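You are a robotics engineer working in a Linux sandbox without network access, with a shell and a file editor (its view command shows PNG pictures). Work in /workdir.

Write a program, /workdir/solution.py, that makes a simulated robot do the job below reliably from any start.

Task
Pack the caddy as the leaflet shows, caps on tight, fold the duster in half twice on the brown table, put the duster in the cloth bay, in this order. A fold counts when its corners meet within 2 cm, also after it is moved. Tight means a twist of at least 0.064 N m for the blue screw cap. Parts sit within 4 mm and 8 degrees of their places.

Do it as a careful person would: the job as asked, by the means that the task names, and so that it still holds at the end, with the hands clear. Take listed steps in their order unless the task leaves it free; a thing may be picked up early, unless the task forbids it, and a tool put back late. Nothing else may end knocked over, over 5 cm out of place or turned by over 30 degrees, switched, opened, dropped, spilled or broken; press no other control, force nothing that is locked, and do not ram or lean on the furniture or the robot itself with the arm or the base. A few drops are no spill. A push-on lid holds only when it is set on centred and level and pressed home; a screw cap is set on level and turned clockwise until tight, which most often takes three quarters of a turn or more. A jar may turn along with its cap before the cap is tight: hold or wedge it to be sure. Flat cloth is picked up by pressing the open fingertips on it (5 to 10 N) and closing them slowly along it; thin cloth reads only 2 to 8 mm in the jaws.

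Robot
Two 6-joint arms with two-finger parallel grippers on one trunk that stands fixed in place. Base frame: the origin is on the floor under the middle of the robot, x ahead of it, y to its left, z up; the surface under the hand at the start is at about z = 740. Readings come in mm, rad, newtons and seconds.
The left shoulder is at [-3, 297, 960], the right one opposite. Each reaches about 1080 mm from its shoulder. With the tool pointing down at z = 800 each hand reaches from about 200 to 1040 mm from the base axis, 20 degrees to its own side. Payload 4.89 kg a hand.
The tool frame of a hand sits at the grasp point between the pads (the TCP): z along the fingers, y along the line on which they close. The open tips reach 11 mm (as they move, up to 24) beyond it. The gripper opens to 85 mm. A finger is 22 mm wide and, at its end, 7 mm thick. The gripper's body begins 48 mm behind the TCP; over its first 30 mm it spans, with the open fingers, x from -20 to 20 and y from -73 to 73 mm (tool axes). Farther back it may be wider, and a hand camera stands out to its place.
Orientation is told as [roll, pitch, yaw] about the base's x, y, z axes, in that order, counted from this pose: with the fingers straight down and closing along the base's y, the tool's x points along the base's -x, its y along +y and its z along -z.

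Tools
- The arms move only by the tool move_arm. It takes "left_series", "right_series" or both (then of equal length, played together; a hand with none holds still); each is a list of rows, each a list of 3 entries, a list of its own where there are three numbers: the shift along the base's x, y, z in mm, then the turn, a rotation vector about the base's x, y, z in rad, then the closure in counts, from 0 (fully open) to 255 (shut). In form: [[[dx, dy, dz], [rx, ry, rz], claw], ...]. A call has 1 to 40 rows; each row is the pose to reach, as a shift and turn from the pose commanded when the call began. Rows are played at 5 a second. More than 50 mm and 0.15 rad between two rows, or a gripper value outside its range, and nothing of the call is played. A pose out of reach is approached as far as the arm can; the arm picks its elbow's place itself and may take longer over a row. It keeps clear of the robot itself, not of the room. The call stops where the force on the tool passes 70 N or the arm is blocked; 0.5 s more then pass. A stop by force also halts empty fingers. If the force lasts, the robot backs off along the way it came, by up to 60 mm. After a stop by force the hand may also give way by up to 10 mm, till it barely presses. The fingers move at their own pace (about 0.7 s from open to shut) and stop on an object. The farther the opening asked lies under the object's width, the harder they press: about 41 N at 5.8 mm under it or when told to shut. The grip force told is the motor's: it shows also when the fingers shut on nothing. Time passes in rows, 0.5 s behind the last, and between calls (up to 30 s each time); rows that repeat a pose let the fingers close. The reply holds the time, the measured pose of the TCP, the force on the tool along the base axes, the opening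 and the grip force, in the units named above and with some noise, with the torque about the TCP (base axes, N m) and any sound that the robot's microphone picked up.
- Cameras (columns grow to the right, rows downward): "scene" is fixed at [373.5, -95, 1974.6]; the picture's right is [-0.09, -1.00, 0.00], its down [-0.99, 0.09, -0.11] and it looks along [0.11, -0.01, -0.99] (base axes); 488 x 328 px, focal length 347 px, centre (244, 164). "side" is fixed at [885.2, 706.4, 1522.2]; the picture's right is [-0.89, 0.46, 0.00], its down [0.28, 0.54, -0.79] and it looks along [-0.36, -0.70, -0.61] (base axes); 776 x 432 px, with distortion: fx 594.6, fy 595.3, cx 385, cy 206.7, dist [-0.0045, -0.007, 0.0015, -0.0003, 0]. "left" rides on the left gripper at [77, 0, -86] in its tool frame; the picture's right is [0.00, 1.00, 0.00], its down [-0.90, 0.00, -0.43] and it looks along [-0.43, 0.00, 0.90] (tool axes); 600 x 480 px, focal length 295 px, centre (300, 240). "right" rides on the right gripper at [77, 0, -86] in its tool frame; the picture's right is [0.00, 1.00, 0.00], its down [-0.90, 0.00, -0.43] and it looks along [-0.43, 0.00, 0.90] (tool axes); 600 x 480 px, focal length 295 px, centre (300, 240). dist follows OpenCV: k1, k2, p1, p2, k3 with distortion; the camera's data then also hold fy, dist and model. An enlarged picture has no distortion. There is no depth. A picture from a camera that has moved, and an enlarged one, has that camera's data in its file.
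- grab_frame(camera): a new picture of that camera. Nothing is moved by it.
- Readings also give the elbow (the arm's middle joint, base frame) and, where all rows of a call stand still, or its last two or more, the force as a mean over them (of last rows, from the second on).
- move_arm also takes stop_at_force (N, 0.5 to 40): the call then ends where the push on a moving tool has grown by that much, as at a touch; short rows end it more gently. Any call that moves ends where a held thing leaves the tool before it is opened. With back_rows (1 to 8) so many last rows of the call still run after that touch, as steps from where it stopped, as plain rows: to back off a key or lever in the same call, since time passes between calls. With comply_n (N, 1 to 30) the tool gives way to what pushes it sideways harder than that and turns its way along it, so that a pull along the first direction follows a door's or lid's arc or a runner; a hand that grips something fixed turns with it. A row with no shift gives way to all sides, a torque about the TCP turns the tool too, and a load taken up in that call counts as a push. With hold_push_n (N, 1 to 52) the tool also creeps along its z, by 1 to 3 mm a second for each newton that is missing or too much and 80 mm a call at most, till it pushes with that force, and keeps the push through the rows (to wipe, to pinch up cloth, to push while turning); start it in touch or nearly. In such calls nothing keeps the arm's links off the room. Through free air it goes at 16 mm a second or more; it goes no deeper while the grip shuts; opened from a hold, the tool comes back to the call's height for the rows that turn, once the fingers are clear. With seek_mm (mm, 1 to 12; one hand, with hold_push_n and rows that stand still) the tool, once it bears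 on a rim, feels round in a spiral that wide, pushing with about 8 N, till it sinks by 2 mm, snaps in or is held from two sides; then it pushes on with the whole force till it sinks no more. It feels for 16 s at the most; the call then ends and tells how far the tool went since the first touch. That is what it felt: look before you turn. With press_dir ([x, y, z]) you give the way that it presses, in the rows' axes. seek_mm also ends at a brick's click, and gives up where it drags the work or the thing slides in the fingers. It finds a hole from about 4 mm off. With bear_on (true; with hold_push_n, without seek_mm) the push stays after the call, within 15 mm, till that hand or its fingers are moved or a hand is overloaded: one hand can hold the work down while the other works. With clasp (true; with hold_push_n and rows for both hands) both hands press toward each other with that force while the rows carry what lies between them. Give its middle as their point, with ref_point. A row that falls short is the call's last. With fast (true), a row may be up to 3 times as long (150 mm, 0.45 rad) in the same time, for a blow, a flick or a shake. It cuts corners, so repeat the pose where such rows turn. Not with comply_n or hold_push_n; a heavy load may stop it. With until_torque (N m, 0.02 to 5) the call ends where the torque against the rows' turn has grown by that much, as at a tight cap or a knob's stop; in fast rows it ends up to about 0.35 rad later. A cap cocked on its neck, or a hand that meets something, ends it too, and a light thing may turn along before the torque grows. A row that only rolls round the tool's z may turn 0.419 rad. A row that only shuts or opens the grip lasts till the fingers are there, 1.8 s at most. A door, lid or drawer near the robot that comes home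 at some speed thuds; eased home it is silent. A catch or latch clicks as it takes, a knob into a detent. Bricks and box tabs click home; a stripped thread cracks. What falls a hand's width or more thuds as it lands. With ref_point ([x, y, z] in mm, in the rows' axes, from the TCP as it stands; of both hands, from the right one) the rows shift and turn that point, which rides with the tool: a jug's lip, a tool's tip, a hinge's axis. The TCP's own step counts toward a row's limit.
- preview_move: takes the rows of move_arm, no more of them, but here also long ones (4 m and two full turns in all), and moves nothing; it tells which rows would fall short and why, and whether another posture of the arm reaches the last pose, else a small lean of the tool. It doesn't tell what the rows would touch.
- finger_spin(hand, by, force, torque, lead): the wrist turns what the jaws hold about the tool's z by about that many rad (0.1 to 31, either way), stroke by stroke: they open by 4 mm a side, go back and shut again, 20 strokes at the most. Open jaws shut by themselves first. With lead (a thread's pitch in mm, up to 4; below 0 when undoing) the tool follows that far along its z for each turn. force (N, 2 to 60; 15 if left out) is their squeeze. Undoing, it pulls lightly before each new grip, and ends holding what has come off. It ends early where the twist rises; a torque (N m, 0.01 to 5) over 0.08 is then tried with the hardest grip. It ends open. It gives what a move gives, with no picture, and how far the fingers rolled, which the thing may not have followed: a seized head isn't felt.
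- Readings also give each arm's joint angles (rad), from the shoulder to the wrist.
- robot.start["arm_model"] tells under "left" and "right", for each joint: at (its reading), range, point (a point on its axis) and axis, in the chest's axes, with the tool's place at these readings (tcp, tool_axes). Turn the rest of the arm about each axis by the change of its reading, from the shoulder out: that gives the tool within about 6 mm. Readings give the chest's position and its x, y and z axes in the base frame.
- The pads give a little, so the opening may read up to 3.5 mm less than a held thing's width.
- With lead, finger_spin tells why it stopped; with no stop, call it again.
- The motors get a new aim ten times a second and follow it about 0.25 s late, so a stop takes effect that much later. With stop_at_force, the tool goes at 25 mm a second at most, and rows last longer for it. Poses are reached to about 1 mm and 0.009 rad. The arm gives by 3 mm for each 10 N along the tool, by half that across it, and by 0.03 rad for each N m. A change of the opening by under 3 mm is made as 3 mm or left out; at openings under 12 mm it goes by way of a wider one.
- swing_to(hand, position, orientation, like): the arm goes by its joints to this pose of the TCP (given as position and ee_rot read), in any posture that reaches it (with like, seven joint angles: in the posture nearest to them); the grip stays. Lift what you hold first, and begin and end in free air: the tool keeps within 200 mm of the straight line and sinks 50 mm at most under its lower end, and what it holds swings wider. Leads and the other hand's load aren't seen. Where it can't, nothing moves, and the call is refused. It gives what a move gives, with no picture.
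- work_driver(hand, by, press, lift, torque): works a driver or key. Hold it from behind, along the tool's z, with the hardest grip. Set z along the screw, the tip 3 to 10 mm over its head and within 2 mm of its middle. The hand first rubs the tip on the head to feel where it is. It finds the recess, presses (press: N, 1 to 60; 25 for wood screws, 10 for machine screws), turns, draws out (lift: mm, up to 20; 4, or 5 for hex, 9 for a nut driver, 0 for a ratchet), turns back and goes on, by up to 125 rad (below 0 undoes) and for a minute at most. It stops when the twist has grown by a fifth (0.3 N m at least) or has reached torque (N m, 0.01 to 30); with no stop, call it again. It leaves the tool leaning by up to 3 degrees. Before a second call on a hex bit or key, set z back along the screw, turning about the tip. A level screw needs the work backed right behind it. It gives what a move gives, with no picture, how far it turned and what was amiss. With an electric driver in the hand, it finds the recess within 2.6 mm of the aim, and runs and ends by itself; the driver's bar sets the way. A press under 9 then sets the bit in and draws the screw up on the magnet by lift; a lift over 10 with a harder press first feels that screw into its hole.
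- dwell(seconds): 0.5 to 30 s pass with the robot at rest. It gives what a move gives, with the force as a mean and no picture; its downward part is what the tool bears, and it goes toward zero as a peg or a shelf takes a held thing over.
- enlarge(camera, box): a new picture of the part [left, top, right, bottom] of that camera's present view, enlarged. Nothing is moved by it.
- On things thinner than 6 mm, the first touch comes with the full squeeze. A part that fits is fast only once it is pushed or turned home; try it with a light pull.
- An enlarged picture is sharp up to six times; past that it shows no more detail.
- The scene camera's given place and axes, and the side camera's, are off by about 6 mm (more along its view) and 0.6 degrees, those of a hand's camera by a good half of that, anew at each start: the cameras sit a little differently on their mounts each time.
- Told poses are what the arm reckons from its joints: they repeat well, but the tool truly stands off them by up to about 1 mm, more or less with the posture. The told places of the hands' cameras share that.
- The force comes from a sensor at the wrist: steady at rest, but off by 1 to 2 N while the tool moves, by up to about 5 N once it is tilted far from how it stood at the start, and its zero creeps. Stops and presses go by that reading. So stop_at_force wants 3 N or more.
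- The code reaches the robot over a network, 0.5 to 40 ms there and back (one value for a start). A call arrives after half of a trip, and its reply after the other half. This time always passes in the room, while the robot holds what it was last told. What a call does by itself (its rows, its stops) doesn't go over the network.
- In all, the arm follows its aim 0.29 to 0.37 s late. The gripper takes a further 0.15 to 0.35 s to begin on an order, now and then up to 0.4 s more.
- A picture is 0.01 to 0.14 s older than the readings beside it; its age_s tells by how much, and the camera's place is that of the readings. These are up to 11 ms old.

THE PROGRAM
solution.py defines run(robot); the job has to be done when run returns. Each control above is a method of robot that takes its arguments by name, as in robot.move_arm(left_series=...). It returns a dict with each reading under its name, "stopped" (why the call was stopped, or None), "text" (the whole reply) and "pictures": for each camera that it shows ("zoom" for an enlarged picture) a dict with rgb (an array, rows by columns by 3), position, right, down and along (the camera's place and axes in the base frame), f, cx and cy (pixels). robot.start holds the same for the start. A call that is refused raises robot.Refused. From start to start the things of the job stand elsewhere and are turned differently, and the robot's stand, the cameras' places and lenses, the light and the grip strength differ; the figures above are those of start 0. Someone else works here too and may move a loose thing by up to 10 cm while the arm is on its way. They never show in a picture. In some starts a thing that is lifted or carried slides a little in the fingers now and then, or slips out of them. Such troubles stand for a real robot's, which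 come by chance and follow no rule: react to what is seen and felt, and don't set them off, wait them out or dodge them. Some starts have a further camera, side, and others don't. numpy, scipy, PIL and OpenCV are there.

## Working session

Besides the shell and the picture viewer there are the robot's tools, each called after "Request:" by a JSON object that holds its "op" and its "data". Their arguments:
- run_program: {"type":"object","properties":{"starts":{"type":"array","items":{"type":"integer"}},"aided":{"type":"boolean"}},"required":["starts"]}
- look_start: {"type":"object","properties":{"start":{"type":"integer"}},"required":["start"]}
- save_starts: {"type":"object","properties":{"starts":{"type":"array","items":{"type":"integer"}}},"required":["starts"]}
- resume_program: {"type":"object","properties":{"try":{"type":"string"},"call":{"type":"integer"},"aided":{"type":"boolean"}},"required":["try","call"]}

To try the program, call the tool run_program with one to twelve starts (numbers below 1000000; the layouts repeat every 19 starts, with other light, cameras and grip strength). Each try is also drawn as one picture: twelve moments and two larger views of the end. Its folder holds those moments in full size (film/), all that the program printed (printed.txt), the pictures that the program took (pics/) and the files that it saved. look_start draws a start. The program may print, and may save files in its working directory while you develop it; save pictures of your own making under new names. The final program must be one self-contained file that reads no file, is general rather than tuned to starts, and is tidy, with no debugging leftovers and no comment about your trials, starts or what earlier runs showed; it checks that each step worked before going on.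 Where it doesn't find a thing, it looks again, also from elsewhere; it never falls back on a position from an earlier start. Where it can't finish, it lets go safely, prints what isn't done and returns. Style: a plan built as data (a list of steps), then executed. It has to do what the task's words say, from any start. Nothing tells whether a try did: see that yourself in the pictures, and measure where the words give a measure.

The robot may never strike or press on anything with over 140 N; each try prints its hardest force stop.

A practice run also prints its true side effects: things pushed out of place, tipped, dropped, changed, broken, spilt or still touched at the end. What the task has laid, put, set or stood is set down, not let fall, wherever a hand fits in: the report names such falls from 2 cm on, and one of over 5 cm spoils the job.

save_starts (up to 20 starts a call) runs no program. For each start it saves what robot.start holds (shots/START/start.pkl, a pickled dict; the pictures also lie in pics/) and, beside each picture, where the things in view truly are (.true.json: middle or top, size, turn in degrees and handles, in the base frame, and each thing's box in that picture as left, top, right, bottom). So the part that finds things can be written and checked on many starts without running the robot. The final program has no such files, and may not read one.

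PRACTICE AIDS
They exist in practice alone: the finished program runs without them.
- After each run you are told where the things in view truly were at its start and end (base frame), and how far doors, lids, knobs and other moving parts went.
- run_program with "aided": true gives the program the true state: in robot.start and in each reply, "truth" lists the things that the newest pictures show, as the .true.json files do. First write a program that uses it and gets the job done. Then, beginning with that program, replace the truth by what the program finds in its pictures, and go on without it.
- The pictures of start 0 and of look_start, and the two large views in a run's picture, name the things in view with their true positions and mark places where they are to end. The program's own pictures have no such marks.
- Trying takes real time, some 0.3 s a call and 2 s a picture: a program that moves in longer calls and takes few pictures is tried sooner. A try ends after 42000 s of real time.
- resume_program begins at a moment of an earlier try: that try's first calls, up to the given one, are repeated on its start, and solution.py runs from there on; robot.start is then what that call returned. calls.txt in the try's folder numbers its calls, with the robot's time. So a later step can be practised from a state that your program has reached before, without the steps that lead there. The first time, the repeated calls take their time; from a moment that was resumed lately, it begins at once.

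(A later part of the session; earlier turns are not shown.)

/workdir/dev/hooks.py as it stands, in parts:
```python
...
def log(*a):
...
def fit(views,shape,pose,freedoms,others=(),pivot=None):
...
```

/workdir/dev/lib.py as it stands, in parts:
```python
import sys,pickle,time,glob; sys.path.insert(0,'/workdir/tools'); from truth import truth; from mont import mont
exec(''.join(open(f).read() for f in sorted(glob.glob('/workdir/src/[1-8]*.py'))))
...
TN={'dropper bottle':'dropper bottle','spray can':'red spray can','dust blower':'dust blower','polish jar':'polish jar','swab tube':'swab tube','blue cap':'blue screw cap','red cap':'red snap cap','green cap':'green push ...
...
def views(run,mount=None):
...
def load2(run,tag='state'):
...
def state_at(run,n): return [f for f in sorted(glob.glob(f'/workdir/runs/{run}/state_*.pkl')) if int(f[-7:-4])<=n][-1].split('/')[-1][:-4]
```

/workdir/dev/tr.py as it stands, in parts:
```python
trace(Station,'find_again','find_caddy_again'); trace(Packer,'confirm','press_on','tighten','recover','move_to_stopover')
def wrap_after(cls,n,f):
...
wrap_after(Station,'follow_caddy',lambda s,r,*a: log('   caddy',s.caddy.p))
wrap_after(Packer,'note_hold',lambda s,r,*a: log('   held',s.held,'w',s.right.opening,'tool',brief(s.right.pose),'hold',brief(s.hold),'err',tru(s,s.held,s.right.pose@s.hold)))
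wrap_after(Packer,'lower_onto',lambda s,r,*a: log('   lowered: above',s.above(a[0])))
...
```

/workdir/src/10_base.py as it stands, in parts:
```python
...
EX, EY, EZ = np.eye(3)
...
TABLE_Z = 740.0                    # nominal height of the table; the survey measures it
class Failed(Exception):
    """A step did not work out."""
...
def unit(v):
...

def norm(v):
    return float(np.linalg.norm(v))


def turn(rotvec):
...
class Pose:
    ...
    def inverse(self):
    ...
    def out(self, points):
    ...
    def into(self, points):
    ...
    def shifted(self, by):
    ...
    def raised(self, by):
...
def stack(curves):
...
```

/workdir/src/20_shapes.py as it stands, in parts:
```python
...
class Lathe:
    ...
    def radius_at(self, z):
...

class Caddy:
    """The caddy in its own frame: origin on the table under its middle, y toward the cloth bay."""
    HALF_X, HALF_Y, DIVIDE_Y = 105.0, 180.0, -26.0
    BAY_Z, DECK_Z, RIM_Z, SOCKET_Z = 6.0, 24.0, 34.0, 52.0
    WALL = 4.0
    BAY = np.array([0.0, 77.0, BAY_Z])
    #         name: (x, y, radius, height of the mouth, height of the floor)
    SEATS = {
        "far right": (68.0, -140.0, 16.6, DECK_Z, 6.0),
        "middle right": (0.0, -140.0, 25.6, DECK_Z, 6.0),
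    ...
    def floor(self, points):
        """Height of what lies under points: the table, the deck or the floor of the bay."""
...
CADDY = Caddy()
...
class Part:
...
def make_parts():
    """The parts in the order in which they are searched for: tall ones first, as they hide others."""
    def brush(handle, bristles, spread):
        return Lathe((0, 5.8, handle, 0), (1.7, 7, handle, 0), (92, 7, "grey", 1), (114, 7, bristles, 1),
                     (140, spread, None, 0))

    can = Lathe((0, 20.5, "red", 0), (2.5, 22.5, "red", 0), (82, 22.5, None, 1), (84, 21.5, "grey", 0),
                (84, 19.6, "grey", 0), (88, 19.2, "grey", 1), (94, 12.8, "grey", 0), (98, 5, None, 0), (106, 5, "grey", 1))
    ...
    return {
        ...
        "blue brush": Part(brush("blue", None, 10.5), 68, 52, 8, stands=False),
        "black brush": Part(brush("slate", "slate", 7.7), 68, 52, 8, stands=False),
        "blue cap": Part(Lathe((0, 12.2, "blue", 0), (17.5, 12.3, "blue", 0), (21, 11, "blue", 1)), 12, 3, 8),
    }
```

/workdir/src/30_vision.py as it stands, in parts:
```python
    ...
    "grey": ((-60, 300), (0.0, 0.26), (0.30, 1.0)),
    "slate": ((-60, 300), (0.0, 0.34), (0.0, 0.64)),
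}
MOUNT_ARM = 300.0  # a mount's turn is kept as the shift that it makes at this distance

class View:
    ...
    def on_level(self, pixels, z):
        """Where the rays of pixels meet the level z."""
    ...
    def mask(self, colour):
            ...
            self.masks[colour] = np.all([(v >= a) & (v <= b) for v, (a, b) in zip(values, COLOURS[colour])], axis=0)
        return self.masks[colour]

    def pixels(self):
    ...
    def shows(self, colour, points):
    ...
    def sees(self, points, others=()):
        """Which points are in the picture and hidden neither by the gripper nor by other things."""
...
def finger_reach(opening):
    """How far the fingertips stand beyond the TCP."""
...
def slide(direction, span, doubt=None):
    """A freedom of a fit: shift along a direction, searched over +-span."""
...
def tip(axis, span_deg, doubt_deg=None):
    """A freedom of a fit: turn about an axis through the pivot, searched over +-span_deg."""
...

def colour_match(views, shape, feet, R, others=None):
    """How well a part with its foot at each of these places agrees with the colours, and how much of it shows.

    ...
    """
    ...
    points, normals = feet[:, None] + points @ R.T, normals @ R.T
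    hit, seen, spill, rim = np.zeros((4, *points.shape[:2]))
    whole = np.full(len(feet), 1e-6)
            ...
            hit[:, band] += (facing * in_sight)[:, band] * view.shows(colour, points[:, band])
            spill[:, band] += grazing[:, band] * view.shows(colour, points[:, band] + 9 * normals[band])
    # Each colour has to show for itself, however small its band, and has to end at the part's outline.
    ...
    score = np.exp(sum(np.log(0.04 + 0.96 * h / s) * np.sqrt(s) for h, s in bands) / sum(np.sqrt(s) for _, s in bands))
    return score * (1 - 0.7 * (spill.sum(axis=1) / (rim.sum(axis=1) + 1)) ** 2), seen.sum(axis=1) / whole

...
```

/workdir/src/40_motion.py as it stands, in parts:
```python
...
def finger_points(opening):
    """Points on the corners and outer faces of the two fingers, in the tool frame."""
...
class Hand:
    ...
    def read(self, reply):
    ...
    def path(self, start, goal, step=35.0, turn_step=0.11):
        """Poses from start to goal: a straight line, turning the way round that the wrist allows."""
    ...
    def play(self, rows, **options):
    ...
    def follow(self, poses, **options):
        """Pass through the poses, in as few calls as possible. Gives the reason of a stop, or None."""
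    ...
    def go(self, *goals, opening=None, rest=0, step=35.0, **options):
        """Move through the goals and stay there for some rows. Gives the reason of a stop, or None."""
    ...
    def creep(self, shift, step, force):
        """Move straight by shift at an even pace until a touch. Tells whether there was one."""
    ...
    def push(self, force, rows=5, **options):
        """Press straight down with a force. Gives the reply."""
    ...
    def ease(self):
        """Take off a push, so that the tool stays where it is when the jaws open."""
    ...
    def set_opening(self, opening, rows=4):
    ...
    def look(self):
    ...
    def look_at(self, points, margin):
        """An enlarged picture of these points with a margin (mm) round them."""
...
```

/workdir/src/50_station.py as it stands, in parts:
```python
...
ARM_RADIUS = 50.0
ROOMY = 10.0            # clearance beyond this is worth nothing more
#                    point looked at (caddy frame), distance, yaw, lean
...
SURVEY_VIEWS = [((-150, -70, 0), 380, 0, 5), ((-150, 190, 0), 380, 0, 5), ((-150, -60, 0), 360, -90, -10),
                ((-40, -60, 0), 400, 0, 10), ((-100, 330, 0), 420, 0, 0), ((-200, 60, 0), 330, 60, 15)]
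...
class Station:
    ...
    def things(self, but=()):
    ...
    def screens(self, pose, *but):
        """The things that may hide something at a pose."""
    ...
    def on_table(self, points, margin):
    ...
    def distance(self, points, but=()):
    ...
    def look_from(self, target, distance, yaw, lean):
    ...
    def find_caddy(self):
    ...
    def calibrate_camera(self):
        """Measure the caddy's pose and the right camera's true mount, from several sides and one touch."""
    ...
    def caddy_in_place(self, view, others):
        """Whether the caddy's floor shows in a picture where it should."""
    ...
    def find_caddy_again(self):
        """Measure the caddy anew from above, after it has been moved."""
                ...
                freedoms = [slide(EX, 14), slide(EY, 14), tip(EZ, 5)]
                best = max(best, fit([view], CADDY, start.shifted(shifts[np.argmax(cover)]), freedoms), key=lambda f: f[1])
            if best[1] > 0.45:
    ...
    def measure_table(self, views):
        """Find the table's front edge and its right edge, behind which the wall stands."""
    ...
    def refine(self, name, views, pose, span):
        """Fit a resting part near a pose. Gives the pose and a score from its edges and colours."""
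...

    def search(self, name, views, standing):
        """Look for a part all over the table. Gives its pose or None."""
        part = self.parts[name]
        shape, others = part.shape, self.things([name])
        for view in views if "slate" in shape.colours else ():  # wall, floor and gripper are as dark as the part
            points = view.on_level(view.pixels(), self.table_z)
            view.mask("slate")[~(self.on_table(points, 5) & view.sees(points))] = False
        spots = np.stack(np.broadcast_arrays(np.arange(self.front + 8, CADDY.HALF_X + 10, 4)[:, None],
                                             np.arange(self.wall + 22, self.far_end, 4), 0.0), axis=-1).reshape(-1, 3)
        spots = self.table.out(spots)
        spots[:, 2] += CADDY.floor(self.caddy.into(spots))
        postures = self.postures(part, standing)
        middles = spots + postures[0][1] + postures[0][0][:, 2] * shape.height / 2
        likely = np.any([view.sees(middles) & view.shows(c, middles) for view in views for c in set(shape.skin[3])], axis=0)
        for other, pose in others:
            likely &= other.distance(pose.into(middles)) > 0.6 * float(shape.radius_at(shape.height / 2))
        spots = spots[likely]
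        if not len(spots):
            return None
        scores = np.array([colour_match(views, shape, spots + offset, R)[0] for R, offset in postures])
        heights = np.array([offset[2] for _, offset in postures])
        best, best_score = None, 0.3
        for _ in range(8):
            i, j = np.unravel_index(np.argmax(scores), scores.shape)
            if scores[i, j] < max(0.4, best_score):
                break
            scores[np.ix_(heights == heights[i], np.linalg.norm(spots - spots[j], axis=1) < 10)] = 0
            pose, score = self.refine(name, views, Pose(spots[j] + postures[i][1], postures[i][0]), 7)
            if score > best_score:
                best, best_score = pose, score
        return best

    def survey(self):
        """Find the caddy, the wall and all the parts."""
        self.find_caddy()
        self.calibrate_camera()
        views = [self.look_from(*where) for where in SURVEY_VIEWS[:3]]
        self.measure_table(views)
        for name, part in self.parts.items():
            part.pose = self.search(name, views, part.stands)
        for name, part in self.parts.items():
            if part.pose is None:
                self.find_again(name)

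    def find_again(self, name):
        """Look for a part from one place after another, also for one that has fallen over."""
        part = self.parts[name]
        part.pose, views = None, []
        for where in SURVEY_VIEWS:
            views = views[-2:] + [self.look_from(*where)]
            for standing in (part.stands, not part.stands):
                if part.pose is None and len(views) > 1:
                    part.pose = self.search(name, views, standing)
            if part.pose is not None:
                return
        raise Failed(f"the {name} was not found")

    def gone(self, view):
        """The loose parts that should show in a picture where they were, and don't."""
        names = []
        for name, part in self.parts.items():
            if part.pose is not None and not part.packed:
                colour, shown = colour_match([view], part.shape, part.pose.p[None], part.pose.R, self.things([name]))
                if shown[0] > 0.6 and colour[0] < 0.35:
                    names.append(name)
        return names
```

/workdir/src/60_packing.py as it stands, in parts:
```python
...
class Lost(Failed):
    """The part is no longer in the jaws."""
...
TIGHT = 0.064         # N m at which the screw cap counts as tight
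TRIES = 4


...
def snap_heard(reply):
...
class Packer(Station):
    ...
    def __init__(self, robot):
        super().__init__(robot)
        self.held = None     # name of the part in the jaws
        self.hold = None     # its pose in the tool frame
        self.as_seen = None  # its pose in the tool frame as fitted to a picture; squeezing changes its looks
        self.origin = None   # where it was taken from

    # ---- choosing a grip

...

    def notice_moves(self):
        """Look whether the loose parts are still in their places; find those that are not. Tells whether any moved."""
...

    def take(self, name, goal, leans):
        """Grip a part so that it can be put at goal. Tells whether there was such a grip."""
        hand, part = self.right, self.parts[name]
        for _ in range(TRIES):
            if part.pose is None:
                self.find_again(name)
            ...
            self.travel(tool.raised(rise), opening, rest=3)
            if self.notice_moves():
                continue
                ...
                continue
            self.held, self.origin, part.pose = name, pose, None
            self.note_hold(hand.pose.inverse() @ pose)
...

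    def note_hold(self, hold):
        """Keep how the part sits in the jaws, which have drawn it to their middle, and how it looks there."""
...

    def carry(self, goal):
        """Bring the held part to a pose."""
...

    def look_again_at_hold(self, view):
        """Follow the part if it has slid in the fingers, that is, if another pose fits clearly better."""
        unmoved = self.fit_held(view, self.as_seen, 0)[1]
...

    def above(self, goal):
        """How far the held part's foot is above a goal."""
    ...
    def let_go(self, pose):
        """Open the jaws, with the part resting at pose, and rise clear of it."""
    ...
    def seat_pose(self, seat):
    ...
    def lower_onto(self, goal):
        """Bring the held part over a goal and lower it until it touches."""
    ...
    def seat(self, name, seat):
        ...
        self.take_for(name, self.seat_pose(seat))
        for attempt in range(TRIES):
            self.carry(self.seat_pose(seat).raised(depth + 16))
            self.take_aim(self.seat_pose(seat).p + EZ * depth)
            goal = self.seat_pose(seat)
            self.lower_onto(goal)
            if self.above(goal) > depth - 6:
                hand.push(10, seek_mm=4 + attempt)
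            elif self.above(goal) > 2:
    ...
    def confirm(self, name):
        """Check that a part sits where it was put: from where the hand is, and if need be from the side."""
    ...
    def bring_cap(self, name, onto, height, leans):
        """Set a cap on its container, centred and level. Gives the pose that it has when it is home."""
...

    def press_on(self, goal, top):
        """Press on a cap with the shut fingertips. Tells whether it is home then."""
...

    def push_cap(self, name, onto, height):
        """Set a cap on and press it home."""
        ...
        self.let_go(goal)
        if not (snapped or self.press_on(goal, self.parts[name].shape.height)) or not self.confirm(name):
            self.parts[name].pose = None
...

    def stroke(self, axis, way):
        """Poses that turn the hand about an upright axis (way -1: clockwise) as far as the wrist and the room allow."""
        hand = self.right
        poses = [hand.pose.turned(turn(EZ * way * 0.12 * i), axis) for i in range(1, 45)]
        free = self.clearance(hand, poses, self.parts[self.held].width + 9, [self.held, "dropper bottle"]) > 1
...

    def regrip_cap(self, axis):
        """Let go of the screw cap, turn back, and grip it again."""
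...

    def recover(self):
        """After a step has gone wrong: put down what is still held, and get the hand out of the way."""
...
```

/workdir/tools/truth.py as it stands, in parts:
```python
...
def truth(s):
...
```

```bash
cd /workdir; python - <<'E'
import re
def sub(f,a,b,n=1):
    s=open(f).read(); assert s.count(a)>=1,(f,a); open(f,'w').write(s.replace(a,b) if n==0 else s.replace(a,b,n))
f='src/20_shapes.py'
sub(f,'''class Caddy:
''','''class Squeezed:
    """A round part that the jaws have pressed to a share of its width along its y."""

    def __init__(self, shape, share):
        self.shape, self.scale = shape, np.array([1.0, share, 1.0])

    def contour(self, eye):
        points, tangents = self.shape.contour(eye / self.scale)
        return points * self.scale, tangents * self.scale


class Caddy:
''')
sub(f,'brush("slate", "slate", 7.7)','brush("black", "black", 7.7)')
f='src/30_vision.py'
sub(f,'''(0.0, 0.64)),
''','''(0.0, 0.64)),
    "black": ((-60, 300), (0.0, 0.62), (0.0, 0.55)),
''')
sub(f,'''        return self.masks[colour]
''','''            if colour == "black":  # only what is narrow, and darker than what lies on both sides of it
                size = int(self.focal[0] * 32 / max(self.eye[2] - TABLE_Z - 20, 110)) | 1
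                self.masks[colour] &= values[2] < 0.75 * cv2.morphologyEx(values[2], cv2.MORPH_CLOSE, np.ones((size, size)))
        return self.masks[colour]
''')
f='src/50_station.py'
sub(f,'''        for _ in range(8):
            i, j''','''        for _ in range(12):
            i, j''')
sub(f,'axis=1) < 10)] = 0','axis=1) < 14)] = 0')
E
cat > /tmp/a.py <<'E'
exec(open('/workdir/dev/lib.py').read())
for s in (0,1,2,3,4,5,6,7,8,10,12,16):
    run=f'028_start{s}'; st=load2(run,state_at(run,30)); vs=views(run); V=[vs[c] for c in (20,22,24)]
    t=truth(s)['stiff flux brush']; b=st.parts['blue brush'].pose; sh=st.parts['black brush'].shape
    o=st.refine; log=[]
    def rf(n,v,p,sp):
        r=o(n,v,p,sp); log.append((round(float(colour_match(V,sh,p.p[None],p.R)[0][0]),2),round(r[1],2))); return r
    st.refine=rf; t0=time.time(); r=st.search('black brush',V,False)
    print(s,r and r.out(EZ*70)-t['centre'],log,'%.1fs'%(time.time()-t0), 'standing:',st.search('black brush',V,True))
E
python /tmp/a.py
```

```text
0 [ 0.33 -0.82 -0.21] [(1.0, 0.87), (0.98, 0.55), (0.93, 0.13), (0.69, 0.19), (0.61, 0.17), (0.61, 0.18), (0.58, 0.12), (0.55, 0.23), (0.54, 0.27), (0.51, 0.22), (0.51, 0.02), (0.5, 0.04), (0.47, 0.18), (0.46, 0.05), (0.45, 0.13)] 3.7s standing: None
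1 [-0.57  0.15 -0.91] [(1.0, 0.86), (0.92, 0.3), (0.91, 0.58), (0.69, 0.29), (0.64, 0.06), (0.64, 0.21), (0.61, 0.32), (0.58, 0.16), (0.56, 0.05), (0.55, 0.09), (0.55, 0.1), (0.54, 0.21), (0.54, 0.12), (0.53, 0.05), (0.52, 0.14)] 4.0s standing: Pose(p=array([ 417.11, -422.24,  739.09]), R=array([[1., 0., 0.],
       [0., 1., 0.],
       [0., 0., 1.]]))
2 [ 0.35  1.27 -0.17] [(0.94, 0.26), (0.93, 0.61), (0.92, 0.47), (0.92, 0.43), (0.88, 0.24), (0.87, 0.86), (0.79, 0.25), (0.68, 0.02), (0.61, 0.11), (0.6, 0.31), (0.59, 0.02), (0.58, 0.24), (0.58, 0.05), (0.57, 0.14), (0.56, 0.05), (0.55, 0.1), (0.54, 0.09), (0.52, 0.06)] 4.2s standing: Pose(p=array([ 373.09, -410.42,  739.83]), R=array([[1., 0., 0.],
       [0., 1., 0.],
       [0., 0., 1.]]))
3 [ 0.69  1.05 -0.49] [(0.99, 0.51), (0.96, 0.87), (0.89, 0.43), (0.73, 0.12), (0.71, 0.26), (0.66, 0.14), (0.61, 0.16), (0.61, 0.09), (0.6, 0.05), (0.59, 0.21), (0.59, 0.15), (0.59, 0.25), (0.58, 0.18), (0.57, 0.08), (0.57, 0.29)] 3.8s standing: None
4 [-0.03  2.05 -0.35] [(1.0, 0.86), (0.88, 0.49), (0.65, 0.2), (0.61, 0.31), (0.58, 0.05), (0.56, 0.09), (0.55, 0.05), (0.53, 0.16), (0.52, 0.12), (0.51, 0.08), (0.48, 0.03), (0.48, 0.1), (0.47, 0.23), (0.47, 0.08)] 3.6s standing: Pose(p=array([ 797.79, -184.27,  745.65]), R=array([[1., 0., 0.],
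       [0., 1., 0.],
       [0., 0., 1.]]))
5 [0.73 0.15 0.67] [(1.0, 0.34), (0.93, 0.2), (0.92, 0.43), (0.91, 0.29), (0.88, 0.21), (0.88, 0.14), (0.87, 0.87), (0.62, 0.04), (0.62, 0.11), (0.59, 0.08), (0.55, 0.05), (0.54, 0.06), (0.54, 0.06), (0.52, 0.16), (0.51, 0.06), (0.51, 0.22), (0.51, 0.18), (0.51, 0.09), (0.51, 0.05)] 4.6s standing: None
6 [0.05 0.42 0.45] [(1.0, 0.23), (1.0, 0.17), (1.0, 0.21), (1.0, 0.19), (1.0, 0.28), (0.96, 0.82), (0.94, 0.22), (0.94, 0.27), (0.93, 0.58), (0.93, 0.36), (0.93, 0.26), (0.83, 0.2), (0.73, 0.2), (0.71, 0.36), (0.64, 0.17), (0.62, 0.16), (0.57, 0.14), (0.56, 0.12), (0.54, 0.12), (0.54, 0.1), (0.53, 0.13), (0.53, 0.2), (0.52, 0.05), (0.52, 0.21)] 4.7s standing: Pose(p=array([ 820.87, -236.34,  746.45]), R=array([[1., 0., 0.],
       [0., 1., 0.],
       [0., 0., 1.]]))
7 [-0.55 -0.12 -0.69] [(1.0, 0.19), (1.0, 0.18), (1.0, 0.19), (1.0, 0.11), (1.0, 0.22), (0.94, 0.15), (0.94, 0.15), (0.93, 0.38), (0.91, 0.83), (0.88, 0.08), (0.86, 0.4), (0.85, 0.11), (0.84, 0.22), (0.76, 0.29), (0.68, 0.27), (0.6, 0.2), (0.56, 0.16), (0.56, 0.02), (0.54, 0.12), (0.53, 0.15), (0.52, 0.24), (0.52, 0.14), (0.52, 0.15), (0.52, 0.2)] 4.4s standing: None
8 [ 0.03  0.81 -0.56] [(0.96, 0.83), (0.96, 0.63), (0.92, 0.48), (0.84, 0.18), (0.79, 0.24), (0.63, 0.01), (0.62, 0.03), (0.59, 0.14), (0.59, 0.13), (0.59, 0.07), (0.55, 0.02), (0.53, 0.07), (0.51, 0.11), (0.51, 0.09), (0.51, 0.11), (0.5, 0.12)] 3.9s standing: None
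10 [-0.13 -0.29 -0.35] [(1.0, 0.79), (0.92, 0.58), (0.85, 0.16), (0.8, 0.3), (0.94, 0.32), (0.81, 0.34), (0.72, 0.35), (0.69, 0.29), (0.65, 0.17), (0.62, 0.29), (0.61, 0.23), (0.61, 0.03), (0.61, 0.19), (0.58, 0.12), (0.58, 0.26), (0.55, 0.15)] 4.0s standing: Pose(p=array([ 664.59, -290.83,  745.65]), R=array([[1., 0., 0.],
       [0., 1., 0.],
       [0., 0., 1.]]))
12 [0.87 0.01 0.11] [(0.98, 0.9), (0.95, 0.55), (0.82, 0.45), (0.76, 0.44), (0.71, 0.09), (0.71, 0.42), (0.71, 0.15), (0.69, 0.05), (0.65, 0.33), (0.64, 0.17), (0.63, 0.02), (0.62, 0.3), (0.59, 0.04), (0.58, 0.11)] 3.8s standing: Pose(p=array([ 810.67, -335.12,  740.11]), R=array([[1., 0., 0.],
       [0., 1., 0.],
       [0., 0., 1.]]))
16 [0.43 0.35 0.17] [(0.92, 0.88), (0.91, 0.53), (0.6, 0.18), (0.6, 0.23), (0.59, 0.11), (0.58, 0.27), (0.56, 0.12), (0.55, 0.14), (0.55, 0.21), (0.53, 0.2), (0.53, 0.18), (0.52, 0.31), (0.52, 0.08), (0.5, 0.06)] 3.9s standing: Pose(p=array([ 678.82, -235.45,  746.17]), R=array([[1., 0., 0.],
       [0., 1., 0.],
       [0., 0., 1.]]))
```

```bash
cd /workdir; cat > tools/ed.py <<'E'
def sub(f,a,b,n=1):
    f='/workdir/'+f; s=open(f).read(); assert s.count(a)>=1,(f,a); open(f,'w').write(s.replace(a,b) if n==0 else s.replace(a,b,n))
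def between(f,a,b,new):
    f='/workdir/'+f; s=open(f).read(); i=s.index(a); j=s.index(b,i) if b else len(s); open(f,'w').write(s[:i]+new+s[j:])
E
python - <<'E'
import sys; sys.path.insert(0,'/workdir/tools'); from ed import *
f='src/50_station.py'
between(f,'    def search(self','    def survey','''    def search(self, name, views, standing):
        """Look for a part all over the table. Gives the likeliest pose, or None, and its score."""
        part = self.parts[name]
        shape, others = part.shape, self.things([name])
        for view in views if "slate" in shape.colours else ():  # wall, floor and gripper are as dark as the part
            points = view.on_level(view.pixels(), self.table_z)
            view.mask("slate")[~(self.on_table(points, 5) & view.sees(points))] = False
        spots = np.stack(np.broadcast_arrays(np.arange(self.front + 8, CADDY.HALF_X + 10, 4)[:, None],
                                             np.arange(self.wall + 22, self.far_end, 4), 0.0), axis=-1).reshape(-1, 3)
        spots = self.table.out(spots)
        spots[:, 2] += CADDY.floor(self.caddy.into(spots))
        postures = self.postures(part, standing)
        middles = spots + postures[0][1] + postures[0][0][:, 2] * shape.height / 2
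        girth = 0.6 * float(shape.radius_at(shape.height / 2))
        likely = np.any([view.sees(middles) & view.shows(c, middles) for view in views for c in set(shape.skin[3])], axis=0)
        for other, pose in others:
            likely &= other.distance(pose.into(middles)) > girth
        spots = spots[likely]
        if not len(spots):
            return None, 0.0
        scores = np.array([colour_match(views, shape, spots + offset, R)[0] for R, offset in postures])
        core = np.linspace(girth, shape.height - girth, 7)[:, None] * EZ
        for row, (R, offset) in zip(scores, postures):
            row *= CADDY.distance(self.caddy.into((spots + offset)[:, None] + core @ R.T)).min(axis=1) > girth - 0.5
        heights = np.array([offset[2] for _, offset in postures])
        best = None, 0.0
        for _ in range(12):
            i, j = np.unravel_index(np.argmax(scores), scores.shape)
            if scores[i, j] < max(0.4, best[1]):
                break
            scores[np.ix_(heights == heights[i], np.linalg.norm(spots - spots[j], axis=1) < 14)] = 0
            best = max(best, self.refine(name, views, Pose(spots[j] + postures[i][1], postures[i][0]), 7), key=second)
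        return best

''')
between(f,'    def survey',None,'''    def survey(self):
        """Find the caddy, the wall and all the parts."""
        self.find_caddy()
        self.calibrate_camera()
        views = [self.look_from(*where) for where in SURVEY_VIEWS[:3]]
        self.measure_table(views)
        for name, part in self.parts.items():
            pose, score = self.search(name, views, part.stands)
            part.pose = pose if score > SURE else None
        for name, part in self.parts.items():
            if part.pose is None:
                self.find_again(name)

    def find_again(self, name):
        """Look for a part from one place after another, also for one that has fallen over."""
        part, views, best = self.parts[name], [], (None, 0.0)
        part.pose = None
        for where in SURVEY_VIEWS:
            views = views[-2:] + [self.look_from(*where)]
            if len(views) > 1:
                best = max(best, *(self.search(name, views, standing) for standing in {part.stands, False}), key=second)
            if best[1] > SURE:
                break
        if best[1] < LIKELY:
            raise Failed(f"the {name} was not found")
        part.pose = best[0]

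    def gone(self, view):
        """The loose parts that should show in a picture where they were, and don't."""
        names = []
        for name, part in self.parts.items():
            if part.pose is not None and not part.packed:
                colour, shown = colour_match([view], part.shape, part.pose.p[None], part.pose.R, self.things([name]), spill=0)
                if shown[0] > 0.6 and colour[0] < 0.35:
                    names.append(name)
        return names
''')
sub(f,'ROOMY = 10.0 ','SURE, LIKELY = 0.5, 0.3 # scores of a part that is found\nROOMY = 10.0 ')
sub(f,'key=lambda f: f[1])','key=second)')
sub('src/10_base.py','def norm(v):','def second(pair):\n    return pair[1]\n\n\ndef norm(v):')
f='src/30_vision.py'
sub(f,'feet, R, others=None):','feet, R, others=None, spill=0.7):')
sub(f,'hit, seen, spill, rim =','hit, seen, beyond, rim =')
sub(f,'spill[:, band] +=','beyond[:, band] +=')
sub(f,'(1 - 0.7 * (spill.sum(axis=1)','(1 - spill * (beyond.sum(axis=1)')
E
cat > /tmp/a.py <<'E'
exec(open('/workdir/dev/lib.py').read())
for s in (0,1,2,3,4,5,6,7,8,10,12,16):
    run=f'028_start{s}'; st=load2(run,state_at(run,30)); vs=views(run); V=[vs[c] for c in (20,22,24)]; T=truth(s); o=[]; t0=time.time()
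    for p in st.parts.values(): p.pose=None
    for n,p in st.parts.items():
        p.pose,sc=st.search(n,V,p.stands); e=norm(p.pose.out(EZ*p.shape.height/2)-T[TN[n]]['centre']) if p.pose and TN[n] in T else -1
        o.append('%s %.2f%s%s'%(n.split()[0][:3]+n.split()[1][:1],sc,' E%.0f'%e if not 0<=e<3 else '','/%.2f'%st.search(n,V,False)[1] if p.stands else ''))
    print(s,' '.join(o),'%.0fs'%(time.time()-t0))
E
python /tmp/a.py
```

```text
0 sprc 0.67/0.16 dusb 0.88/0.34 swat 0.81/0.53 polj 0.84/0.30 drob 0.63/0.28 redc 0.82/0.45 grec 0.91/0.45 blub 0.94 blab 0.87 bluc 0.89/0.57 25s
1 sprc 0.84/0.12 dusb 0.92/0.35 swat 0.74/0.42 polj 0.91/0.38 drob 0.68/0.28 redc 0.80/0.41 grec 0.93/0.44 blub 0.96 blab 0.86 bluc 0.95/0.64 29s
2 sprc 0.81/0.16 dusb 0.89/0.26 swat 0.82/0.49 polj 0.86/0.40 drob 0.76/0.26 redc 0.92/0.44 grec 0.92/0.38 blub 0.94 blab 0.86 bluc 0.92/0.67 26s
3 sprc 0.81/0.15 dusb 0.92/0.34 swat 0.84/0.40 polj 0.92/0.33 drob 0.76/0.25 redc 0.67/0.34 grec 0.92/0.42 blub 0.99 blab 0.87 bluc 0.97/0.64 26s
4 sprc 0.75/0.18 dusb 0.89/0.26 swat 0.78/0.39 polj 0.90/0.36 drob 0.46/0.30 redc 0.96/0.58 grec 0.94/0.42 blub 0.94 blab 0.86 bluc 0.93/0.67 26s
5 sprc 0.80/0.17 dusb 0.94/0.29 swat 0.80/0.42 polj 0.93/0.26 drob 0.73/0.26 redc 0.57/0.37 grec 0.96/0.48 blub 0.99 blab 0.87 bluc 0.86/0.54 22s
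6 sprc 0.80/0.18 dusb 0.92/0.26 swat 0.80/0.34 polj 0.92/0.35 drob 0.51/0.43 redc 0.78/0.34 grec 0.93/0.39 blub 0.98 blab 0.82 bluc 0.95/0.65 32s
7 sprc 0.82/0.11 dusb 0.92/0.28 swat 0.75/0.46 polj 0.93/0.39 drob 0.55/0.33 redc 0.68/0.32 grec 0.94/0.40 blub 0.98 blab 0.83 bluc 0.93/0.74 31s
8 sprc 0.76/0.17 dusb 0.90/0.34 swat 0.81/0.48 polj 0.92/0.35 drob 0.53/0.27 redc 0.66/0.35 grec 0.92/0.40 blub 0.98 blab 0.83 bluc 0.93/0.68 30s
10 sprc 0.81/0.21 dusb 0.90/0.31 swat 0.80/0.39 polj 0.95/0.39 drob 0.83/0.28 redc 0.95/0.50 grec 0.94/0.43 blub 0.97 blab 0.79 bluc 0.98/0.81 25s
12 sprc 0.77/0.23 dusb 0.92/0.27 swat 0.80/0.30 polj 0.91/0.44 drob 0.65/0.35 redc 0.92/0.68 grec 0.94/0.38 blub 0.97 blab 0.90 bluc 0.95/0.58 28s
16 sprc 0.83/0.11 dusb 0.91/0.37 swat 0.73/0.30 polj 0.91/0.36 drob 0.73/0.45 redc 0.92/0.44 grec 0.94/0.38 blub 0.96 blab 0.88 bluc 0.82/0.62 28s
```

```bash
cd /workdir; python - <<'E'
import sys; sys.path.insert(0,'/workdir/tools'); from ed import *
f='src/60_packing.py'
between(f,'        self.held = None     # name','    # ---- choosing','''        self.held = None          # name of the part in the jaws
        self.hold = None          # its pose in the tool frame
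        self.held_opening = None  # what the opening read when it was gripped
        self.origin = None        # where it was taken from

''')
between(f,'    def notice_moves','    def take(','''    def notice_moves(self, trusted):
        """Look whether the loose parts are still in their places; find those that are not. Tells whether any moved.

        Those that turn up where they were join the set of trusted ones, which are not doubted again.
        """
        view = self.right.look()
        caddy_moved = not self.caddy_in_place(view, self.things())
        missed = {name: self.parts[name].pose for name in self.gone(view) if name not in trusted}
        if caddy_moved:
            self.find_caddy_again()
        for name in missed:
            self.parts[name].pose = None
        for name, pose in missed.items():
            self.find_again(name)
            if norm(self.parts[name].pose.p - pose.p) < 4:
                trusted.add(name)
        return caddy_moved or bool(missed)

''')
sub(f,'''        hand, part = self.right, self.parts[name]
        for _ in range(TRIES):
            if part.pose is None:''','''        hand, part, trusted = self.right, self.parts[name], set()
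        for _ in range(TRIES + 1):
            if part.pose is None:''')
sub(f,'if self.notice_moves():','if self.notice_moves(trusted):')
between(f,'            self.held, self.origin, part.pose = name, pose, None','        part.pose = None\n        raise Failed(f"the {name} could not be gripped','''            self.held, self.held_opening, self.origin, part.pose = name, hand.opening, pose, None
            self.note_hold(hand.pose.inverse() @ pose, 0.0)
            return True
''')
between(f,'    def note_hold','    def carry','''    def note_hold(self, hold, play):
        """Keep how the part sits in the jaws, which draw it to their middle but for some play."""
        axis = unit(hold.axis * (1, 0, 1))
        self.hold = Pose(np.clip(hold.p, (-np.inf, -play, -np.inf), (np.inf, play, np.inf)), np.c_[np.cross(EY, axis), EY, axis])

    def look_at_held(self, *more):
        points = (self.right.pose @ self.hold).out(self.parts[self.held].shape.rings)
        return self.right.look_at(np.vstack([points, *more]), 14)

    def look_again_at_hold(self, view):
        """Follow the held part if a picture shows clearly that it has slid down in the fingers, or tipped."""
        hand, part = self.right, self.parts[self.held]
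        pose, across = hand.pose @ self.hold, hand.pose.R[:, 1]
        shape = Squeezed(part.shape, min(1.0, (hand.opening + 0.7) / part.width))
        pads = pose.out(EZ * pose.into(hand.pose.out(EZ * (finger_reach(hand.opening) - 12)))[2])
        #          what the fit has to gain, its freedoms
        guesses = [(0.0, [slide(EZ, 0, 0.3), tip(across, 0, 0.3)]), (0.04, [slide(EZ, 20, 6), tip(across, 0, 0.5)])]
        if part.stands:  # a slender part looks much the same when it tips toward the camera
            guesses.append((0.25, [slide(EZ, 14, 6), tip(across, 12, 4)]))
        fits = [(fit([view], shape, pose, [slide(across, 0, 0.5), *freedoms], self.screens(pose), pads), gain)
                for gain, freedoms in guesses]
        pose, quality = max(fits, key=lambda f: f[0][1] - f[1])[0]
        if quality > 0.4:
            self.note_hold(hand.pose.inverse() @ pose, 1.0)

    def check_hold(self, stopped=None):
        if self.right.opening < self.held_opening - 3.2 or "left the tool" in (stopped or ""):
            raise Lost(f"the {self.held} slipped out of the jaws")
        if stopped:
            raise Failed(f"the hand was stopped with the {self.held}: {stopped}")

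''')
between(f,'    def look_again_at_hold(self, view):\n        """Follow the part if it has slid in','    def above','')
# seat
sub(f,'''            goal = self.seat_pose(seat)
            self.lower_onto(goal)
''','''            goal = self.seat_pose(seat)
            self.lower_onto(goal.shifted(np.cross(hand.pose.R[:, 1], EZ) * miss))
''')
sub(f,'''        for attempt in range(TRIES):
            self.carry(self.seat_pose''','''        for miss in (0, 0, 4, -4):  # pictures tell least about the part's distance from the camera
            self.carry(self.seat_pose''')
sub(f,'seek_mm=4 + attempt','seek_mm=5')
between(f,'    def regrip_cap','    def recover','''    def regrip_cap(self, goal):
        """Let go of the screw cap, turn back, and grip it again, well above the bottle's shoulder."""
        hand, cap = self.right, self.parts[self.held]
        hand.ease()
        hand.set_opening(cap.width + 9)
        hand.go(Pose(goal.p + EZ * (CAP_TOE + finger_reach(cap.width)), hand.pose.R), step=6)
        hand.follow(self.stroke(goal.p, 1))
        hand.set_opening(cap.width - cap.squeeze, 5)
        self.check_hold()

    def screw_cap(self, name, onto, height):
        """Screw a cap on, pressing down so that the bottle stays put, until the twist is well over TIGHT."""
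        hand = self.right
        goal = self.bring_cap(name, onto, height, (0,))
        slack, turned = hand.torque[2], 0.0
        while turned < MOST_TURNS * 2 * math.pi:
            stroke = self.stroke(goal.p, -1)
            stopped = hand.follow(stroke, hold_push_n=18, until_torque=1.5 * TIGHT)
            turned += max(STROKE_STEP * len(stroke), 1.0)
            self.regrip_cap(goal)
            if (stopped or turned > MOST_TURNS * math.pi) and self.tighten(goal, slack):
                self.let_go(goal)
                if abs(self.feel_top(goal.out(EZ * self.parts[name].shape.height))) < 2 and self.confirm(name):
                    return
                raise Failed(f"the {name} is not home")
        raise Failed(f"the {name} did not get tight")

    def tighten(self, goal, slack):
        """Turn on in small steps, pressing harder each time. Tells whether the twist has got high enough."""
        hand = self.right
        for force in (15, 19, 22, 22):
            hand.push(force, 4)
            hand.follow([hand.pose.turned(turn(-EZ * 0.02 * i), goal.p) for i in range(1, 6)], hold_push_n=force)
            if hand.pose.p[2] - finger_reach(hand.opening) < goal.p[2]:  # the fingers may bear on the bottle
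                return False
            if hand.torque[2] - slack > 1.5 * TIGHT:
                return True
        return False

''')
between(f,'    def press_on','    def push_cap','''    def feel_top(self, point):
        """Set the shut fingertips lightly on a cap. Gives how far above a point they touch."""
        hand = self.right
        tips = hand.pose.out(finger_points(0))
        lowest = tips[tips[:, 2] < tips[:, 2].min() + 1.5].mean(axis=0)
        over = hand.pose.shifted(point - lowest)
        hand.go(over.raised(25), opening=0, rest=3, step=15)
        hand.go(over.raised(12), step=12)
        hand.creep(-17 * EZ, 1.2, 3.5)
        return hand.pose.p[2] - over.p[2]

    def press_on(self, point):
        """Press on a cap with the shut fingertips. Tells whether its top is down at a point then."""
        hand = self.right
        level = -self.feel_top(point) + hand.pose.p[2]
        snapped = any(snap_heard(hand.push(force)) for force in (25, 38, 50))
        hand.ease()
        return snapped or hand.pose.p[2] < level + 1.8

    def lift_off(self):
        self.right.go(self.right.pose.raised(30), opening=60, rest=3)

''')
between(f,'        if not (snapped or self.press_on(','    def stroke','''        if not snapped:
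            snapped = self.press_on(goal.out(EZ * self.parts[name].shape.height))
            self.lift_off()
        if not snapped or not self.confirm(name):
            self.parts[name].pose = None
            raise Failed(f"the {name} is not home")

''')
sub(f,'''                if abs(self.feel_top(goal.out(EZ * self.parts[name].shape.height))) < 2 and self.confirm(name):
''','''                proud = self.feel_top(goal.out(EZ * self.parts[name].shape.height))
                self.lift_off()
                if proud < 2 and self.confirm(name):
''')
sub(f,'level = -self.feel_top(point) + hand.pose.p[2]','proud = self.feel_top(point)\n        level = hand.pose.p[2] - proud')
sub(f,'way * 0.12 * i','way * STROKE_STEP * i')
sub(f,'TRIES = 4\n','''CAP_TOE = 7.0         # the fingertips grip the screw cap this far above its rim's place when it is home
STROKE_STEP = 0.12
MOST_TURNS = 5
TRIES = 4
''')
E
sed -i '/fit_held/d' dev/hooks.py; sed -i "s/trace(Packer,'confirm','press_on'/trace(Packer,'confirm','feel_top','press_on'/" dev/hooks.py
sed -i "s/^wrap_after(Packer,'note_hold',lambda s,r,\*a: log(/wrap_after(Packer,'note_hold',lambda s,r,*a: a[1] or log(/" dev/hooks.py
sed -n '/def bring_cap/,$p' src/60_packing.py
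```

```text
    def bring_cap(self, name, onto, height, leans):
        """Set a cap on its container, centred and level. Gives the pose that it has when it is home."""
        hand, body = self.right, self.parts[onto]
        self.take_for(name, body.pose.raised(height), leans)
        self.carry(body.pose.raised(body.shape.height + 14))
        view = self.take_aim(body.pose.out(EZ * height))
        others = self.screens(body.pose, onto) + [(self.parts[name].shape, hand.pose @ self.hold)]
        pose, quality = fit([view], body.shape, body.pose, [slide(EX, 2, 0.3), slide(EY, 2, 0.3)], others)
        goal = (pose if quality > 0.5 else body.pose).raised(height)
        self.lower_onto(goal)
        return goal

    def feel_top(self, point):
        """Set the shut fingertips lightly on a cap. Gives how far above a point they touch."""
        hand = self.right
        tips = hand.pose.out(finger_points(0))
        lowest = tips[tips[:, 2] < tips[:, 2].min() + 1.5].mean(axis=0)
        over = hand.pose.shifted(point - lowest)
        hand.go(over.raised(25), opening=0, rest=3, step=15)
        hand.go(over.raised(12), step=12)
        hand.creep(-17 * EZ, 1.2, 3.5)
        return hand.pose.p[2] - over.p[2]

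    def press_on(self, point):
        """Press on a cap with the shut fingertips. Tells whether its top is down at a point then."""
        hand = self.right
        proud = self.feel_top(point)
        level = hand.pose.p[2] - proud
        snapped = any(snap_heard(hand.push(force)) for force in (25, 38, 50))
        hand.ease()
        return snapped or hand.pose.p[2] < level + 1.8

    def lift_off(self):
        self.right.go(self.right.pose.raised(30), opening=60, rest=3)

    def push_cap(self, name, onto, height):
        """Set a cap on and press it home."""
        hand = self.right
        goal = self.bring_cap(name, onto, height, LEANS)
        snapped = snap_heard(hand.reply) or any(snap_heard(hand.push(force)) for force in (10, 21))
        self.let_go(goal)
        if not snapped:
            snapped = self.press_on(goal.out(EZ * self.parts[name].shape.height))
            self.lift_off()
        if not snapped or not self.confirm(name):
            self.parts[name].pose = None
            raise Failed(f"the {name} is not home")

    def stroke(self, axis, way):
        """Poses that turn the hand about an upright axis (way -1: clockwise) as far as the wrist and the room allow."""
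        hand = self.right
        poses = [hand.pose.turned(turn(EZ * way * STROKE_STEP * i), axis) for i in range(1, 45)]
        free = self.clearance(hand, poses, self.parts[self.held].width + 9, [self.held, "dropper bottle"]) > 1
        return poses[:max(int(np.argmin(np.r_[free, False])) - 3, 0)]

    def regrip_cap(self, goal):
        """Let go of the screw cap, turn back, and grip it again, well above the bottle's shoulder."""
        hand, cap = self.right, self.parts[self.held]
        hand.ease()
        hand.set_opening(cap.width + 9)
        hand.go(Pose(goal.p + EZ * (CAP_TOE + finger_reach(cap.width)), hand.pose.R), step=6)
        hand.follow(self.stroke(goal.p, 1))
        hand.set_opening(cap.width - cap.squeeze, 5)
        self.check_hold()

    def screw_cap(self, name, onto, height):
        """Screw a cap on, pressing down so that the bottle stays put, until the twist is well over TIGHT."""
        hand = self.right
        goal = self.bring_cap(name, onto, height, (0,))
        slack, turned = hand.torque[2], 0.0
        while turned < MOST_TURNS * 2 * math.pi:
            stroke = self.stroke(goal.p, -1)
            stopped = hand.follow(stroke, hold_push_n=18, until_torque=1.5 * TIGHT)
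            turned += max(STROKE_STEP * len(stroke), 1.0)
            self.regrip_cap(goal)
            if (stopped or turned > MOST_TURNS * math.pi) and self.tighten(goal, slack):
                self.let_go(goal)
                proud = self.feel_top(goal.out(EZ * self.parts[name].shape.height))
                self.lift_off()
                if proud < 2 and self.confirm(name):
                    return
                raise Failed(f"the {name} is not home")
        raise Failed(f"the {name} did not get tight")

    def tighten(self, goal, slack):
        """Turn on in small steps, pressing harder each time. Tells whether the twist has got high enough."""
        hand = self.right
        for force in (15, 19, 22, 22):
            hand.push(force, 4)
            hand.follow([hand.pose.turned(turn(-EZ * 0.02 * i), goal.p) for i in range(1, 6)], hold_push_n=force)
            if hand.pose.p[2] - finger_reach(hand.opening) < goal.p[2]:  # the fingers may bear on the bottle
                return False
            if hand.torque[2] - slack > 1.5 * TIGHT:
                return True
        return False

    def recover(self):
        """After a step has gone wrong: put down what is still held, and get the hand out of the way."""
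        hand = self.right
        hand.ease()
        if self.held:
            part, name = self.parts[self.held], self.held
            try:
                self.check_hold()
                hand.go(hand.pose.raised(25), step=12)
                self.set_down(self.origin)
            except Failed:
                self.held, self.parts[name].pose = None, None
                hand.set_opening(part.width + RELEASE_GAP)
        hand.go(hand.pose.raised(max(0.0, self.table_z + 190 - hand.pose.p[2])), step=20)
        if not self.caddy_in_place(self.look_from(*CADDY_VIEWS[0]), self.things()):
            self.find_caddy_again()
```

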